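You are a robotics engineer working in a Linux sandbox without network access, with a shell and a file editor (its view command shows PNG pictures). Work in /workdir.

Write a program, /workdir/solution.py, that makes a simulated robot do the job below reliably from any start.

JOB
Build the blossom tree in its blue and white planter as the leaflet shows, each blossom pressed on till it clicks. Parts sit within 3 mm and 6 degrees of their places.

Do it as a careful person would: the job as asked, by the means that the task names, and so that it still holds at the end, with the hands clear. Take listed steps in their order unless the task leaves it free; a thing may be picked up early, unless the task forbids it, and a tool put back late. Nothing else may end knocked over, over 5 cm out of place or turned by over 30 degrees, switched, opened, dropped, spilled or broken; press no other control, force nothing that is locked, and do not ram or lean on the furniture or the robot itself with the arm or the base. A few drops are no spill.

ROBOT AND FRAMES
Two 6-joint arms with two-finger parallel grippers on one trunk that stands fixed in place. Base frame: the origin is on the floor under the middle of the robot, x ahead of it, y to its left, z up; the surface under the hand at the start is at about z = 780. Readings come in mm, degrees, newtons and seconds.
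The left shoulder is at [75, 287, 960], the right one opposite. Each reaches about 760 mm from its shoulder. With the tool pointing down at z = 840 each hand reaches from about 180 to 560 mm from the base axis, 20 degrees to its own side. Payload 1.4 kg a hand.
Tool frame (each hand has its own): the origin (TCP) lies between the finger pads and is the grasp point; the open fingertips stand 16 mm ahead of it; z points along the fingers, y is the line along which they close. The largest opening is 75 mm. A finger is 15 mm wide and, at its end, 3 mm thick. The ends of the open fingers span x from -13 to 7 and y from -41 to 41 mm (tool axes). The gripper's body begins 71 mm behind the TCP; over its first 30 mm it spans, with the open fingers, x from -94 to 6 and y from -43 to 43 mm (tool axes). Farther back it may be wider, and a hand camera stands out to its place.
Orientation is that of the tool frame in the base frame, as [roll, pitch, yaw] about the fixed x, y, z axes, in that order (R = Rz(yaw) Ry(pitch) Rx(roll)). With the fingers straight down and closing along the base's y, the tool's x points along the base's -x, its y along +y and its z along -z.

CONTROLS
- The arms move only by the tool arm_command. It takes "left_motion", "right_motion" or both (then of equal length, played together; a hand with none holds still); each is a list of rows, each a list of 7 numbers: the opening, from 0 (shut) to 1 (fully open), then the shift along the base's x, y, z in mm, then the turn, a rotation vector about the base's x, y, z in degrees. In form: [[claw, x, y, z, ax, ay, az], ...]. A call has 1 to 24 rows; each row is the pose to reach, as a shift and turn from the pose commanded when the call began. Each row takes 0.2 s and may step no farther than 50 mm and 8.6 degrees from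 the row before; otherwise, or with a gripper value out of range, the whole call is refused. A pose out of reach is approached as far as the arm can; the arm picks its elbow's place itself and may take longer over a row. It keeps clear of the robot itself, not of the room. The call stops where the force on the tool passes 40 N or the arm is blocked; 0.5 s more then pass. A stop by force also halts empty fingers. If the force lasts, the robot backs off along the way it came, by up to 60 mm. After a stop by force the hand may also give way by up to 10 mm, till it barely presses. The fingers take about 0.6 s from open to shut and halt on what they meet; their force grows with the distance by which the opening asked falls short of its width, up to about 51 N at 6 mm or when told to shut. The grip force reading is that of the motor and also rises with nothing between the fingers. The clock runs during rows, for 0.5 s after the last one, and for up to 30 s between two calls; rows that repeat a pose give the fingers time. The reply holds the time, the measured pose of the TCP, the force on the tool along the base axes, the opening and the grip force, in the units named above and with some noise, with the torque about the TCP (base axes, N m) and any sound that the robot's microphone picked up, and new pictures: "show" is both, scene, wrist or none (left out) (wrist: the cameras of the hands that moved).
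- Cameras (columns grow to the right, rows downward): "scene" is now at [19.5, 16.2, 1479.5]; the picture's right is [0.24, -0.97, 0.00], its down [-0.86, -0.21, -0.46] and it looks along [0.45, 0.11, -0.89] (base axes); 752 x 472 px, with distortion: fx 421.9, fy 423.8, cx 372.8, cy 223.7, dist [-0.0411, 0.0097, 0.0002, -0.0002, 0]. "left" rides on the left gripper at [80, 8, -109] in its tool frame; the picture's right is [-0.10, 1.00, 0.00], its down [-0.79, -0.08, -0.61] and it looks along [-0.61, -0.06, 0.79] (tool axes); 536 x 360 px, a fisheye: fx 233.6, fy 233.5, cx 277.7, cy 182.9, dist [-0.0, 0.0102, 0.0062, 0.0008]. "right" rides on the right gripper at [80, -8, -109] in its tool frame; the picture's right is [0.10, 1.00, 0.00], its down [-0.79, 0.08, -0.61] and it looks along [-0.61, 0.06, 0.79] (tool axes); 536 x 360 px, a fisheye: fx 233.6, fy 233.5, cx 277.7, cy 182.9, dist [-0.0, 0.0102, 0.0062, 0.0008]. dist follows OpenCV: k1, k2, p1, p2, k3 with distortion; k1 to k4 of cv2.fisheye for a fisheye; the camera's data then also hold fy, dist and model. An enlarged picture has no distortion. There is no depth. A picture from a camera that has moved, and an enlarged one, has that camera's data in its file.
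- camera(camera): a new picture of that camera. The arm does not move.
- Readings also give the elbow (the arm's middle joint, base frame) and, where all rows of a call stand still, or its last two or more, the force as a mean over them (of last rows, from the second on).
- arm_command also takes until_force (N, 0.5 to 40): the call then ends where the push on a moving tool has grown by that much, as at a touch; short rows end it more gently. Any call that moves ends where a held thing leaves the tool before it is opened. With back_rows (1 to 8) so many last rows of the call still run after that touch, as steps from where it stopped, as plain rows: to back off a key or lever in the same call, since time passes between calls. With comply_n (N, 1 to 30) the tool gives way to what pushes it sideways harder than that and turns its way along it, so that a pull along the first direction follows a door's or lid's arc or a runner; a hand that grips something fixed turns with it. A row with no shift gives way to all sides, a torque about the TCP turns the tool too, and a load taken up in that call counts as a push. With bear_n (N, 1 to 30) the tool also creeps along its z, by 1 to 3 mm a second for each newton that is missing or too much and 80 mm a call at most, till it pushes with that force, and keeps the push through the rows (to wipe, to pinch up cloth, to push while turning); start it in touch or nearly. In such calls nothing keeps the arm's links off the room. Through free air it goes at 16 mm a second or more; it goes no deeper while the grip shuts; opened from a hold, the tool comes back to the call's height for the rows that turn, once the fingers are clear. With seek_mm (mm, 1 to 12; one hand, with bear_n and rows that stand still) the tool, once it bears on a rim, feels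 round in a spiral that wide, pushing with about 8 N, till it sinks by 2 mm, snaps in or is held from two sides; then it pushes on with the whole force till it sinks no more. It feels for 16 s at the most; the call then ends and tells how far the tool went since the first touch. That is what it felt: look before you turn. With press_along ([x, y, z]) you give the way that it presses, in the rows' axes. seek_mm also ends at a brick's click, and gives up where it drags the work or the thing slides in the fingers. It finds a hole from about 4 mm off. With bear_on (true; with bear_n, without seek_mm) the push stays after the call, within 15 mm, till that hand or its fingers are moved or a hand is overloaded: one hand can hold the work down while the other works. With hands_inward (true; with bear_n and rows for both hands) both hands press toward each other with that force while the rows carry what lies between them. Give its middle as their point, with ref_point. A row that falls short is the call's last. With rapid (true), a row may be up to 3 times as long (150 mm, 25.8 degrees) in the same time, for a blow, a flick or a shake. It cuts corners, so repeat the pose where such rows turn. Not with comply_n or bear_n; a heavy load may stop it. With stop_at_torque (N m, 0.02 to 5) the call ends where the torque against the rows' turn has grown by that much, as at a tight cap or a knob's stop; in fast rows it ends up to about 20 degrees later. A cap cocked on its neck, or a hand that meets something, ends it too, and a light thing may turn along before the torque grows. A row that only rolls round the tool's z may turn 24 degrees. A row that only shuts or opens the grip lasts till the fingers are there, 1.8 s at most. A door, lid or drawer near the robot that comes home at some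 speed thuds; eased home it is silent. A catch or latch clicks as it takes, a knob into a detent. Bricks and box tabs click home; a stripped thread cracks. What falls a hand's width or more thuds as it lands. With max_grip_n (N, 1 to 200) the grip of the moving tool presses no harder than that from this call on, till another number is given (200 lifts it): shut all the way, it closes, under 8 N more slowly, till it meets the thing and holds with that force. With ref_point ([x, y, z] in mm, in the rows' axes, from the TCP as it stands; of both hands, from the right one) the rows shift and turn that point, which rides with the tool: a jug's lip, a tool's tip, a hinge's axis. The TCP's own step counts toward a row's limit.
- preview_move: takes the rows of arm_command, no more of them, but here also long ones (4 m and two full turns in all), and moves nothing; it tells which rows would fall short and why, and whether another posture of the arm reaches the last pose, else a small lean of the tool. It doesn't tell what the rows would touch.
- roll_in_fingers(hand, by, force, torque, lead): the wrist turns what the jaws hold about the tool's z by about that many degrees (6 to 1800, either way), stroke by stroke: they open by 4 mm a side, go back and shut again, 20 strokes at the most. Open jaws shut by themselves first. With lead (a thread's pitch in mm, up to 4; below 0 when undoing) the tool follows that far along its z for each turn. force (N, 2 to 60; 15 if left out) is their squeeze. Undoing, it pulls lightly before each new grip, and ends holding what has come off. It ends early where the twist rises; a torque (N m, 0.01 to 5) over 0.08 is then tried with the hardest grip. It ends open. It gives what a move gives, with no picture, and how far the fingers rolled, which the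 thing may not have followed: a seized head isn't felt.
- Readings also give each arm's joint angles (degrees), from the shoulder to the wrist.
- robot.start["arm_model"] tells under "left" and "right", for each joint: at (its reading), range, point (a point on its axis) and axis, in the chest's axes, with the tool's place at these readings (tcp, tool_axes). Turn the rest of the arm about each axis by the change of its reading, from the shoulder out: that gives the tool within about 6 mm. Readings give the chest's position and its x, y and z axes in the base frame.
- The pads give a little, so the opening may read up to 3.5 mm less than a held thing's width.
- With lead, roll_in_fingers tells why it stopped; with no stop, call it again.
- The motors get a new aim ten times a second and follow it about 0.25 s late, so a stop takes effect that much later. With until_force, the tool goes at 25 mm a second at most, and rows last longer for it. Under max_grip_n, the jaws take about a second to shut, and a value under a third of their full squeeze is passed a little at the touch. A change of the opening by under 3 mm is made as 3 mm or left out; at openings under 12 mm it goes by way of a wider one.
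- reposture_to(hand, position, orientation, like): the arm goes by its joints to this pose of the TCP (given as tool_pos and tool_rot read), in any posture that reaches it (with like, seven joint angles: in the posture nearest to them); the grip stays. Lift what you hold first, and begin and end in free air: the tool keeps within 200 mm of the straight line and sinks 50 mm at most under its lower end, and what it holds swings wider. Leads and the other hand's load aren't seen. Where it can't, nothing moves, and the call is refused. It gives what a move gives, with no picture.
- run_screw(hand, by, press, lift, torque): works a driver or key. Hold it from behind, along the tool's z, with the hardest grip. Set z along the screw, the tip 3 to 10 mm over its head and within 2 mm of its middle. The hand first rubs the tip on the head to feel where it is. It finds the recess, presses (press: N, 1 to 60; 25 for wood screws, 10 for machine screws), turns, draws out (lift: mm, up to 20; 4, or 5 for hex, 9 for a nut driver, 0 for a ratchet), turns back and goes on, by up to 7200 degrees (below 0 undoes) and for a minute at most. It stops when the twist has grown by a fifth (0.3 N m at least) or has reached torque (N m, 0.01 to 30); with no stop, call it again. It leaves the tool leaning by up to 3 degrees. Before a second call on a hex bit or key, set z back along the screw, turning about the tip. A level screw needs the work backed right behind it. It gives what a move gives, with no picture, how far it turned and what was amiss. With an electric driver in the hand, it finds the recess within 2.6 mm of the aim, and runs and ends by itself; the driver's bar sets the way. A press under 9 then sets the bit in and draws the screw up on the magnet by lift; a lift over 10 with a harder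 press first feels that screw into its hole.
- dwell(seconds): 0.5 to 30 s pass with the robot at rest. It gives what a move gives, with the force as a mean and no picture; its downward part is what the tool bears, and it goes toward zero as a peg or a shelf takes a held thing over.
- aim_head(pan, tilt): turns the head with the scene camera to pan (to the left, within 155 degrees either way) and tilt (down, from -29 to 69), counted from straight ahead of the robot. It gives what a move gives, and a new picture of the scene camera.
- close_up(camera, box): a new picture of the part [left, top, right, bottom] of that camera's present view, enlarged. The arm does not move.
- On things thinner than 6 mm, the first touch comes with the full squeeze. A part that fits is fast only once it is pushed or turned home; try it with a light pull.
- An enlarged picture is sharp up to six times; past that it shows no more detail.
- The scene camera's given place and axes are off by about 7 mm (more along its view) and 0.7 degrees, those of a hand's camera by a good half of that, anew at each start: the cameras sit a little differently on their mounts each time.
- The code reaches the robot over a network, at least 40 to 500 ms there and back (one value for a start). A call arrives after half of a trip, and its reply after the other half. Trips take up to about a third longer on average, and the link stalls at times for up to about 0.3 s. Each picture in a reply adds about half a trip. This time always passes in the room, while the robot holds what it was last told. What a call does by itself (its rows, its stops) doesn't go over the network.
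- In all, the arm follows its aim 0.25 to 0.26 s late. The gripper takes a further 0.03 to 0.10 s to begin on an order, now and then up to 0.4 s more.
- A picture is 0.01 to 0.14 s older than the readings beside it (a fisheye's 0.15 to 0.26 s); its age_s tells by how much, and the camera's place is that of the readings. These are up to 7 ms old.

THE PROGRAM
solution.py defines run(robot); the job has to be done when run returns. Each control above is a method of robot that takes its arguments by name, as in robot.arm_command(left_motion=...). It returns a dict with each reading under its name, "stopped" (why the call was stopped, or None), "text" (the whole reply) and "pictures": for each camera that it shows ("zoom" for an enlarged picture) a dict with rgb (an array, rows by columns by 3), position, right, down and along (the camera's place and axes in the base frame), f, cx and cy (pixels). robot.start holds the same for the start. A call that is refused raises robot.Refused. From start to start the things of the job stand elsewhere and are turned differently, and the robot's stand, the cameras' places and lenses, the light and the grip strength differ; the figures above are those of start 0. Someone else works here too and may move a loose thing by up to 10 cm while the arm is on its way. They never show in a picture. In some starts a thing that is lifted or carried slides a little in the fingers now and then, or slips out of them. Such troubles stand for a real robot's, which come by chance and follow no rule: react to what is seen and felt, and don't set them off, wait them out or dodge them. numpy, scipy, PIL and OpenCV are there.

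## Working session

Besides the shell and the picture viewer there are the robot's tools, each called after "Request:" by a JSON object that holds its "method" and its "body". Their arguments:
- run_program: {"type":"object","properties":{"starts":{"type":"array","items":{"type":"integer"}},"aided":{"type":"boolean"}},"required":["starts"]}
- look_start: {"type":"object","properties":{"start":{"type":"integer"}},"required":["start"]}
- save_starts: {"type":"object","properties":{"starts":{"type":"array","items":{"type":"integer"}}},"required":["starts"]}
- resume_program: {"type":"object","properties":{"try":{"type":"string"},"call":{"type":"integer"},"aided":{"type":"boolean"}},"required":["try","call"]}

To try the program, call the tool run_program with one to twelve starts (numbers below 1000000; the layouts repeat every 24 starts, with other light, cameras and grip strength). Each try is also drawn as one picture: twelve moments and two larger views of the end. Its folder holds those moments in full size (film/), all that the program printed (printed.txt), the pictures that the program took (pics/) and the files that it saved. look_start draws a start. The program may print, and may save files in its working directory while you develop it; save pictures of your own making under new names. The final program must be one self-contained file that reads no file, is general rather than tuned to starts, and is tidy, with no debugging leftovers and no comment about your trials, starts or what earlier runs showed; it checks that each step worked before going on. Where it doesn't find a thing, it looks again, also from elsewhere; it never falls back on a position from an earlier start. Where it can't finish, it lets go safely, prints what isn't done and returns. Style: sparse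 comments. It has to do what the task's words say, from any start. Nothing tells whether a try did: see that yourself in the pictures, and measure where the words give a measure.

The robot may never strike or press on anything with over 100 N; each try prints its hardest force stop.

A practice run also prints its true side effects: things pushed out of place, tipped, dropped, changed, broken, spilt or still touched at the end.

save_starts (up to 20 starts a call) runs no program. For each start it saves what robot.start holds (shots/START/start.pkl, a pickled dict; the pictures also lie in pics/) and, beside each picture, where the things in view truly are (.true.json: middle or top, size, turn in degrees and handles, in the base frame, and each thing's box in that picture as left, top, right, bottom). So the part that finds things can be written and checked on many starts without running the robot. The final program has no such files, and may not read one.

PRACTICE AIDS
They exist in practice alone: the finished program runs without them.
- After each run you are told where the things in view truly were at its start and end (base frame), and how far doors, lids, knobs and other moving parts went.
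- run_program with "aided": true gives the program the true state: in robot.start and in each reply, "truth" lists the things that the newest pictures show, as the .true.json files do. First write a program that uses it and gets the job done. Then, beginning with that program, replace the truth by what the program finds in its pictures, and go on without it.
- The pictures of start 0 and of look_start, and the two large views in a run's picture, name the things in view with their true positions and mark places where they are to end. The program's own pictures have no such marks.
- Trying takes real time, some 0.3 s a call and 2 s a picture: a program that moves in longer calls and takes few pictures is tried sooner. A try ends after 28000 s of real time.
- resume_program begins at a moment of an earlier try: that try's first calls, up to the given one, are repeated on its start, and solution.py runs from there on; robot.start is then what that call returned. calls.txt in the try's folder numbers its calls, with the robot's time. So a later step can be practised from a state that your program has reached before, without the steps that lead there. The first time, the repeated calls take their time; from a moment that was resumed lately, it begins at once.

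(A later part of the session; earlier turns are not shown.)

View /workdir/runs/028_start1/film.png

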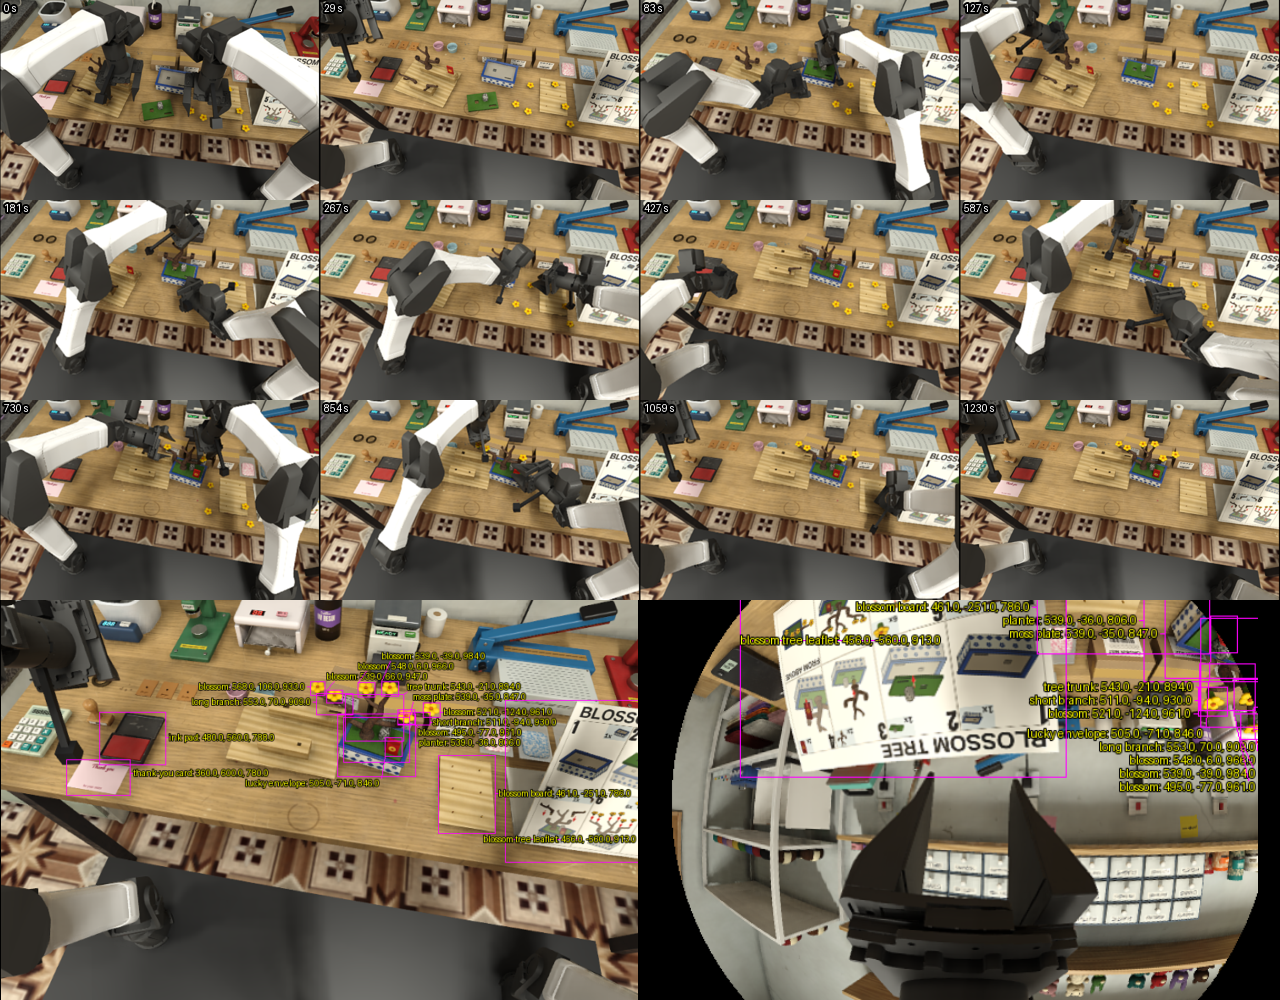

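```bash
cd /workdir/dev; ls; wc -l src/*
```

```text
ba.py
cam.py
dv.py
dv2.py
e1.py
e2.py
e3.py
e4.py
e5.py
e6.py
e7.py
ed.py
feas.py
ff.sh
fit1.pkl
fit2.pkl
fit5.pkl
fitf.pkl
kin.py
leaf.png
leaf.py
lg.sh
lib0.py
m.png
m1.png
mk.sh
mk2.sh
mont.py
old
ov.py
p1.py
rect.py
shapes0.py
src
t1.py
t2.py
t3.py
t4.py
t5.py
t6.py
t7.py
t8.py
t9.py
u1.py
u2.py
u3.py
u4.py
u5.py
u6.py
u7.py
u8.py
u9.py
v1.py
w1.py
w2.py
w3.py
w4.py
x0.py
x1.py
x2.py
x3.py
x4.py
x5.py
x6.py
  188 src/a_geom.py
   84 src/b_parts.py
  240 src/c_vision.py
   67 src/d_arm.py
  147 src/e_belief.py
  222 src/f_rig.py
  278 src/g_plan.py
  191 src/h_find.py
  505 src/i_job.py
  108 src/z_dev.py
 2030 total
```

```bash
cd /workdir/dev; cat src/i_job.py
```

```text
# ---------------------------------------------------------------- handling parts

class Worker:
    """Takes parts and puts them into seats, checking each move in the pictures."""

    def __init__(self, robot):
        self.rig = Rig(robot)
        self.belief, self.planner, self.finder = self.rig.belief, Planner(self.rig), Finder(self.rig)
        self.lost, self.clicked, self.clearings, self.spotter = [], [], [], None

    def travel(self, hand, q):
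        self.rig.swing(hand, *self.planner.route(hand, q))

    def park(self, hand):
        if hand is self.spotter:
            self.spotter = None
        if np.abs(hand.q - PARK).max() > 5:
            self.travel(hand, PARK)

    def jolt(self, thing, spread):
        """Allows for the thing having been moved by about the spread, as far as its seat lets it."""
        swing = min(2.0, 70 / thing.shape.radius)
        if thing.parent is None:
            lean = 0.2 if tilt_of(thing.pose) < 3 else 1
            self.belief.loosen(thing, spread * vec(1, 1, 0.2, lean, lean, swing))
        elif isinstance(thing.parent, Tool):
            self.belief.loosen(thing, spread * vec(0.7, 0.7, 0.7, 2, 2, 2))
        else:
            self.belief.loosen(thing, min(spread, 2) * vec(0.3, 0.3, 0.5, 1.3 * swing, 1.3 * swing, swing))
            if thing.root.shape is RACK or spread > 2:
                self.jolt(thing.parent, spread)

    def watch(self, hand, point, radius, *needed, guesses=()):
        """Looks at what lies around the point. The guesses are other poses that the first needed thing may have."""
        rig = self.rig
        things = [t for t in rig.things if t.slot and norm(t.middle - point) < 1.5 * radius + t.shape.radius]
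        spots = np.vstack([apply(t.pose, t.shape.skin[::8]) for t in needed])
        cameras = [hand.camera] + [self.spotter.camera] if self.spotter else [hand.camera]
        if share_seen(rig.head.pose[:3, 3], spots[norm(spots - point) < 45], hand.bodies) > (0.7 if self.spotter else 0.4):
            cameras.append(rig.head)
        views = [view for view in (rig.zoom(camera, point, radius) for camera in cameras) if view]
        for thing in things:
            self.belief.loosen(thing, [0.1] * 6 if thing.parent else [0.1, 0.1, 0.02, 0.02, 0.02, 0.1])
        first = needed[0]
        if first is hand.held:
            guesses = [frame(about(Y, angle), (0, 0, 6)) @ shift(0, 0, -6) @ first.local for angle in (-12, 12, -25, 25, -40, 40)]
        saved, best = self.belief.save(), (-1, None, None)
        for spread, local in [(spread, first.local) for spread in (0, 1.5, 4)] + [(2, local) for local in guesses]:
            self.belief.restore(saved)
            first.local = local
            for thing in needed:
                self.jolt(thing, spread)
            support = self.belief.fit(views, things + ([] if hand.held else hand.fingers), rig.scene)
            support = [support.get(thing, 0) for thing in needed]
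            if sum(support) > best[0] + 0.05:
                best = sum(support), support, self.belief.save()
            if min(best[1]) > (0.85 if spread < 2 else 0.75):
                break
        self.belief.restore(best[2])
        missing = [thing for thing, support in zip(needed, best[1]) if support < GOOD]
        if missing:
            self.lost += [thing for thing in missing if thing not in self.lost]
            raise Trouble(f'the {missing[0].name} is not where it was expected')

    def reach(self, plan, base, *needed):
        """Brings the open jaws to the plan's grip on the base, looking twice on the way."""
        rig, hand, part = self.rig, plan.hand, needed[0]

        def grasp(distance=0):
            return backed(base.pose @ plan.grip.pose, distance)

        def come(distance):
            rig.approach(hand, grasp(distance), grasp()[:3, 3], -15 * grasp()[:3, 2])
            return apply(inv(grasp(distance)), hand.pose[:3, 3])

        self.park(rig.other(hand))
        hand.opening = min(plan.grip.width + GAPE, OPEN)
        self.travel(hand, hand.posture(grasp(HOVER if hand.arm.room(hand.posture(grasp(HOVER))) > 2 else RETREAT)))
        self.watch(hand, part.middle, part.shape.radius + 50, *needed)
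        come(24)
        self.watch(hand, part.middle, part.shape.radius + 30, *needed)
        for attempt in range(8):
            miss = come(0)
            say('grasp err', miss)
            if norm(miss * (1, 1, 0.6)) < 1.3 + 0.2 * attempt:
                return
        raise Trouble(f'the {hand.side} hand does not get to the {part.name}')

    def take(self, part, plan):
        rig, hand = self.rig, plan.hand
        self.reach(plan, part, part)
        rig.jaws(hand, 0, max_grip_n=30)
        say('width', hand.width, plan.grip.width)
        if not max(plan.grip.width - 5.5, 1) < hand.width < plan.grip.width + 4.5:
            self.jolt(part, 3)
            raise Trouble(f'the {hand.side} hand missed the {part.name}')
        if part.parent is None and part.shape in (PLATE, BLOSSOM) and part.pose[2, 3] < TABLE + 4:
            self.clearings += [apply(part.pose, (x, 0, 0))[:2] for x in ((0, -50, 50) if part.shape is PLATE else (0,))]
        self.belief.attach(part, hand.tool)
        hand.held = part
        self.jolt(part, 1.5)
        self.watch(hand, part.middle, part.shape.radius + 25, part)
        rig.slide(hand, moved(hand.pose, (DEPTH[part.shape] + LIFT) * UP), pace=6, free=False)
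        say('lifted', hand.force, hand.width)
        self.jolt(part, 1)
        self.watch(hand, part.middle, part.shape.radius + 25, part)

    def release(self, hand, seat):
        rig, part = self.rig, hand.held
        self.belief.attach(part, seat.parent)
        hand.held = None
        rig.jaws(hand, hand.width + GAPE - 2)
        rig.slide(hand, backed(hand.pose, RETREAT))
        for thing in filter(None, (part, seat.parent)):
            self.jolt(thing, 1.5)
        self.watch(hand, part.middle, part.shape.radius + 50, part, guesses=[seat.local])
        say('left', gap(part.local, seat.local))

    def lay(self, hand, seat):
        """Puts what the hand holds on the table."""
        part = hand.held
        self.travel(hand, hand.posture(moved(seat.pose, LIFT * UP) @ inv(part.local)))
        self.jolt(part, 0.5)
        self.watch(hand, part.middle, part.shape.radius + 25, part)
        self.rig.slide(hand, seat.pose @ inv(part.local), pace=3, free=False)
        self.release(hand, seat)

    def post_spotter(self, hand, seat):
        """Has the other hand look on where the head sees too little."""
        other = self.rig.other(hand)
        insight = self.planner.insight(self.rig.head.pose[:3, 3], hand, seat)
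        say('head insight', round(insight, 2))
        if insight < 0.5:
            for q in itertools.islice(self.planner.viewpoints(hand, seat), 3):
                with contextlib.suppress(Trouble):
                    self.travel(other, q)
                    self.spotter = other
                    say('spotter', q, round(self.planner.insight(other.camera.pose[:3, 3], hand, seat), 2))
                    return

    def insert(self, hand, seat):
        """Lines the held part up over its seat, dips it in with the shoulder alone and slides it home."""
        rig, part, base = self.rig, hand.held, seat.parent
        depth, end = DEPTH[part.shape], part.shape.low * UP
        play = 1.0 if part.shape is BLOSSOM else 0.5

        def above(height):
            return moved(seat.pose, height * seat.pose[:3, 2]) @ inv(part.local)

        def tip():
            return apply(part.pose, end)

        def miss():
            """The tip's place from the middle of the seat's mouth."""
            return apply(inv(seat.pose), tip()) - end - depth * UP

        def arc():
            """The tip's way for a degree of the shoulder."""
            return hand.arm.twists(hand.q, tip())[:3, 1]

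        def landing():
            way = seat.pose[:3, :3].T @ arc()
            return (miss() - way * miss()[2] / way[2])[:2]

        def look(spread=0.0):
            self.jolt(part, spread)
            self.jolt(base, spread)
            self.watch(hand, (part.middle + seat.pose[:3, 3]) / 2, max(part.shape.radius + 25, 60), part, base)

        def hover(height):
            rig.approach(hand, moved(above(depth), arc() * height / arc()[2]), tip(), 15 * UP)

        def dip(by):
            goal = hand.q + np.eye(6)[1] * by / -arc()[2]
            rig.follow(hand, np.linspace(hand.q, goal, 6)[1:], free=False)

        def line_up():
            for attempt in range(16):
                hover(4.5)
                limit = play + 0.03 * attempt
                a = landing()
                if attempt % 5 == 0 or (norm(landing()) < limit and 1.5 < miss()[2] < 8):
                    look()
                say('hover', a, landing(), miss()[2].round(1))
                if norm(landing()) < 1.25 * limit and 1.5 < miss()[2] < 8:
                    return

        def sink():
            for side in (0, 1, 2, 3):
                if side:
                    rig.push(hand, tip(), about(UP, 120 * side) @ unit(seat.pose[:3, 3] - tip()) * (2, 2, 0) - 2 * UP)
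                rig.slide(hand, above(-1), pace=3, free=False)
                rig.relax(hand)
                look(0.5)
                say('sunk', gap(part.pose, seat.pose), hand.force)
                if miss()[2] < 2 - depth:
                    return True
            rig.slide(hand, above(depth + 8), pace=4, free=False)
            return False

        self.travel(hand, hand.posture(above(depth + LIFT)))
        look(0.4)
        self.post_spotter(hand, seat)
        hover(12)
        look()
        for _ in range(5):
            line_up()
            dip(miss()[2] + 6)
            say('PECK', miss(), hand.force)
            look(0.5)
            say('seen', miss(), gap(part.pose, seat.pose)[3:])
            if miss()[2] > -2.5:
                dip(-10)
            elif part.shape is BLOSSOM or sink():
                return
            look(0.5)
        raise Trouble(f'the {part.name} does not go into its place')

    def press(self, hand, forces):
        """Pushes the held blossom down, harder each time, till it clicks."""
        rig, clicks = self.rig, self.rig.clicks
        for force in forces:
            if rig.clicks == clicks:
                rig.push(hand, hand.held.pose[:3, 3], -force * UP)
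                say('press', force, hand.force)
        rig.relax(hand)

    def pinch(self, blossom, plan):
        """Squeezes the blossom and its twig together, so that the loose branch bears no load."""
        rig, hand, branch, clicks = self.rig, plan.hand, blossom.parent, self.rig.clicks
        say('PINCH', hand.side, round(plan.cost, 1), plan.grip.width, plan.grip.pose[:3, 2], plan.grip.pose[:3, 0])
        self.reach(plan, branch, blossom, branch)
        for force in (12, 20, 32):
            if rig.clicks == clicks:
                rig.jaws(hand, 0, max_grip_n=force)
                say('squeezed', force, hand.width, hand.force)
        if rig.clicks > clicks:
            self.clicked.append(blossom)
        rig.jaws(hand, plan.grip.width + GAPE)
        rig.slide(hand, backed(hand.pose, RETREAT))
        self.jolt(blossom, 1)
        self.jolt(branch, 1)
        self.watch(hand, blossom.middle, 70, blossom, branch)
        say('left', gap(blossom.local, plan.seat.local))

    def set_down(self, hand):
        """Lets go of what the hand holds low over a free place, however it lies in the fingers."""
        rig, part = self.rig, hand.held
        others = [thing for thing in rig.things if not thing.rides_on(part)]
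        hanging = max(16, apply(part.local, part.shape.points)[:, 2].max())
        for place, yaw in itertools.product(self.clearings, (0, 45, -45, 90, -90)):
            pose = frame(about(UP, yaw) @ about(Y, 180), (*place, TABLE + hanging + 4))
            if (np.isfinite(strain(hand, pose) + self.planner.crowding(hand, pose, LIFT, hand.width + GAPE, others))
                    and self.planner.has_room(part, Seat(None, pose @ part.local), others)):
                self.park(rig.other(hand))
                self.travel(hand, hand.posture(moved(pose, LIFT * UP)))
                rig.slide(hand, pose, pace=4, free=False)
                self.let_go(hand)
                rig.slide(hand, backed(hand.pose, RETREAT))
                return
        raise Trouble(f'there is no free place for the {part.name}')

    def let_go(self, hand):
        part, hand.held = hand.held, None
        self.belief.attach(part, None)
        if part not in self.lost:
            self.lost.append(part)
        self.rig.jaws(hand, hand.width + GAPE)

    def withdraw(self, hand):
        """Gets the hand clear after a trouble, and notes if it has lost what it held."""
        rig = self.rig
        if np.abs(hand.q - PARK).max() < 5 and not hand.held:
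            return
        rig.relax(hand)
        if hand.held and hand.width < 1:
            self.let_go(hand)
        elif not hand.held and hand.opening == 0:
            rig.jaws(hand, hand.width + GAPE)
        tight = self.planner.room_around(hand) < 20
        if tight and hand.held:
            rig.slide(hand, moved(hand.pose, (DEPTH[hand.held.shape] + 10) * UP), pace=5, free=False)
        elif tight:
            rig.slide(hand, backed(hand.pose, RETREAT), pace=6, free=False)
        rig.anchor(hand)


# ---------------------------------------------------------------- the job

class Step:
    """One part to be fitted: the parts that would do, their right seats, and seats that allow a new grip."""

    def __init__(self, name, parts, base, at, yaws=(0,), spare=()):
        self.name, self.parts, self.base = name, parts, base
        self.goals = [Seat(base, frame(about(UP, yaw), at)) for yaw in yaws]
        self.stops = [Seat(base, frame(about(UP, yaw), place), STOP_COST) for place in spare for yaw in (0, 90, 180, 270)]
        self.tries, self.part = 0, None

    def holds(self, part, slack=1.0):
        """Whether the part sits in one of the right seats."""
        if part.parent is not self.base:
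            return False
        off = np.array([gap(part.local, goal.local) for goal in self.goals])
        turned = tilt_of(part.local) if part.shape is BLOSSOM else norm(off[:, 3:]).min()
        return norm(off[0, :3]) < 2.8 * slack and turned < 5.8 * slack


STOP_COST = 2.0
TRIES = 10


class Job(Worker):
    def __init__(self, robot):
        super().__init__(robot)
        self.planter, self.rack = Body(shape=PLANTER, name='planter'), Body(shape=RACK, name='rack')
        plate, trunk, envelope, long, short = (Body(shape=shape, name=name) for shape, name in (
            (PLATE, 'moss plate'), (TRUNK, 'trunk'), (ENVELOPE, 'envelope'), (LONG, 'long branch'), (SHORT, 'short branch')))
        self.racked = [trunk, envelope, long, short]
        self.blossoms = [Body(shape=BLOSSOM, name='blossom') for _ in range(6)]
        foot, sockets = HOLE + (SOIL + MOSS + 1.3) * UP, [at + UP for at in SOCKETS]
        self.steps = [
            Step(plate.name, [plate], self.planter, SOIL * UP),
            Step(trunk.name, [trunk], self.planter, foot, spare=[foot]),
            Step(envelope.name, [envelope], self.planter, SLOT + (SOIL + MOSS - DEPTH[ENVELOPE]) * UP, (0, 180)),
            Step(long.name, [long], trunk, sockets[0], spare=sockets),
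            Step(short.name, [short], trunk, sockets[1], spare=sockets[1:])]
        pins = [(long, LONG_PINS[1]), (short, SHORT_PINS[1]), (long, LONG_PINS[0]), (short, SHORT_PINS[0]),
                (trunk, TRUNK_PINS[0]), (trunk, TRUNK_PINS[1])]
        self.steps += [Step(f'blossom on the {base.name}', self.blossoms, base, at + 0.3 * UP, range(0, 360, 72))
                       for base, at in pins]

    def survey(self):
        rig, finder = self.rig, self.finder
        for hand in rig.hands:
            rig.swing(hand, hand.q - (0, 14, 0, 0, 0, 0), PARK)
            rig.anchor(hand)
            rig.look([hand.camera], hand.pose[:3, 3], 65, hand.fingers)
        wanted, stand = [self.planter, *self.steps[0].parts, self.racked[0], *self.blossoms], False
        for lookout in LOOKOUTS:
            if wanted or not stand:
                whole = rig.aim_head(*lookout)
                stand = stand or finder.locate_stand(whole)
                wanted = [thing for thing in wanted if not finder.locate(thing, rig.head, whole)]
        say('survey', stand, [t.name for t in wanted])
        self.lost += wanted
        rig.aim_head(*LOOKOUTS[0])
        trunk = self.racked[0]
        if trunk in wanted or tilt_of(trunk.pose) > 15:
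            self.lost += self.racked[1:]
            return
        finder.settle(self.rack, frame(about(UP, yaw_of(trunk.pose)), trunk.pose[:3, 3] * (1, 1, 0) + TABLE * UP)
                      @ inv(shift(*ON_RACK[TRUNK], 0)))
        rig.things += [self.rack] + self.racked[1:]
        for thing in self.racked:
            finder.seat(thing, Seat(self.rack, shift(*ON_RACK[thing.shape], RACK_TOP)))
        rig.look([rig.head], apply(self.rack.pose, (10, 0, 60)), 140, self.racked)
        say(compare(rig))

    def search(self, thing):
        """Finds a lost thing again: in the hand, moved with its base, in a seat, or lying anywhere."""
        rig, finder = self.rig, self.finder
        for hand in rig.hands:
            self.park(hand)
            if hand.held is thing:
                with contextlib.suppress(Trouble):
                    return self.watch(hand, hand.pose[:3, 3], 1.5 * thing.shape.radius + 30, thing)
                self.set_down(hand)
                self.park(hand)
        if thing in rig.things and thing.root.shape in (PLANTER, RACK) and thing in finder.track(thing.root, rig.head):
            return
        seats = [seat for step in self.steps if thing in step.parts and step.base in rig.things and not self.occupant(step, thing)
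                 for seat in step.goals[:1] + step.stops if norm(seat.pose[:3, 3] - thing.pose[:3, 3]) < 50]
        if thing in rig.things and finder.recognise(thing, seats, rig.head):
            return
        for lookout in LOOKOUTS:
            if finder.locate(thing, rig.head, rig.aim_head(*lookout)):
                if lookout != LOOKOUTS[0]:
                    rig.aim_head(*LOOKOUTS[0])
                return
        rig.aim_head(*LOOKOUTS[0])
        raise Trouble(f'the {thing.name} is nowhere to be seen')

    def occupant(self, step, but=None):
        return next((part for part in step.parts if part is not but and step.holds(part, 2.5)), None)

    def done(self, step):
        return step.part is not None and step.holds(step.part, 1.7)

    def table_stops(self, part, places):
        rests = ways_to_lie(part.shape) if part.shape is not BLOSSOM else ways_to_lie(BLOSSOM)[:1]
        rests = [(rest, 0.5) for rest in rests if part.shape is not PLATE] + [(np.eye(4), 0)] * (part.shape in (PLATE, ENVELOPE, BLOSSOM))
        if part.shape is BLOSSOM and tilt_of(part.pose) > 120:
            rests += [(frame(about(Y, -90), (0, 0, height)), height / 10) for height in (35, 45, 55, 65)]
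        return [Seat(None, frame(about(UP, yaw), (*place, TABLE)) @ moved(rest, -apply(rest, part.shape.middle) * (1, 1, 0)), STOP_COST + cost)
                for place in places for rest, cost in rests for yaw in range(0, 360, 30)]

    def choose(self, step):
        """The part to take for the step, and the plan for it."""
        loose = [part for part in step.parts if part in self.rig.things and not any(other.part is part for other in self.steps)]
        loose = [part for part in loose if isinstance(part.parent, Tool) or part.parent is step.base] or loose
        best = None
        for stops in (lambda part: [], lambda part: step.stops + self.table_stops(part, self.clearings[:5] + [part.middle[:2]] * (part.parent is None))):
            for part in loose:
                plan = self.planner.choose(part, step.goals, stops(part))
                if plan and (best is None or plan.cost < best[1].cost):
                    best = part, plan
            if best and best[1].cost < 4.5:
                break
        if best is None:
            raise Trouble(f'there is no way to grip the {step.parts[0].name}')
        return best

    def hemmed_in(self):
        """The loose blossoms that will be hard to take once the tree stands."""
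        things, ghosts = self.rig.things, {self.planter: self.planter}
        loose = [blossom for blossom in self.blossoms if blossom in things and blossom.parent is None]
        for step in self.steps:
            ghosts[step if len(step.parts) > 1 else step.parts[0]] = Body(step.goals[0].local, ghosts[step.base], step.parts[0].shape)
        self.rig.things = things + list(ghosts.values())
        ease = [self.planner.ease(blossom) for blossom in loose]
        self.rig.things = things
        return [blossom for blossom, cost in zip(loose, ease) if cost > 0.9 and self.planner.ease(blossom) < cost - 0.4]

    def clear_away(self, blossom):
        plan = self.planner.choose(blossom, self.table_stops(blossom, self.clearings[:3]))
        if plan:
            say('CLEAR', blossom.middle, plan.hand.side, round(plan.cost, 1))
            self.take(blossom, plan)
            self.lay(plan.hand, plan.seat)

    def advance(self, step):
        """Brings a part of the step one move nearer to its place."""
        rig, step.part = self.rig, None
        part = self.occupant(step)
        if part and part.shape is not BLOSSOM and step.holds(part) or part in self.clicked:
            step.part = part
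            return
        if part and part.shape is BLOSSOM and (plan := self.pinch_plan(step)):
            return self.pinch(part, plan)
        part, plan = self.choose(step)
        hand, seat = plan.hand, plan.seat
        say('PLAN', part.name, hand.side, round(plan.cost, 1), round(plan.grip.width), plan.grip.pose[:3, 3], plan.grip.pose[:3, 2], 'goal' if seat in step.goals else 'STOP')
        if hand.held is not part:
            self.take(part, plan)
        if seat.parent is None:
            return self.lay(hand, seat)
        clicks = rig.clicks
        self.insert(hand, seat)
        if part.shape is BLOSSOM:
            forces = (2.5,) if self.pinch_plan(step) else (6, 10, 15, 21, 28) if step.base.shape is TRUNK else (5, 8, 11, 15)
            if rig.clicks == clicks:
                self.press(hand, forces)
            if rig.clicks > clicks:
                self.clicked.append(part)
        self.release(hand, seat)

    def pinch_plan(self, step):
        return step.base.shape is not TRUNK and self.planner.pinch(step.goals[0])

    def inspect(self):
        """With the hands clear, checks that every fitted part is still in its place."""
        for hand in self.rig.hands:
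            self.park(hand)
        seen = self.finder.track(self.planter, self.rig.head)
        say('INSPECT', [t.name for t in seen])
        say(*[f'{step.part.name} {gap(step.part.local, step.goals[0].local)}\n' for step in self.steps])

    def attempt(self, action, *arguments):
        """Finds what was lost, then acts; after a trouble the hands get clear."""
        mark(self)
        try:
            while self.lost:
                self.search(self.lost[0])
                say('FOUND', self.lost[0].name, compare(self.rig, self.lost[:1]))
                self.lost.pop(0)
            action(*arguments)
        except Trouble as trouble:
            say('TROUBLE', trouble)
            for hand in self.rig.hands:
                with contextlib.suppress(Trouble):
                    self.withdraw(hand)

    def build(self):
        if not self.rig.things:
            self.survey()
        for step in self.steps:
            while not self.done(step):
                if step is self.steps[1] and not step.tries:
                    for blossom in self.hemmed_in():
                        self.attempt(self.clear_away, blossom)
                step.tries += 1
                if step.tries > TRIES:
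                    raise Trouble(f'the {step.name} could not be fitted')
                self.attempt(self.advance, step)
        self.inspect()


def run(robot):
    job = Job(robot)
    try:
        job.build()
    except Trouble as trouble:
        print('Not done:', trouble)
```

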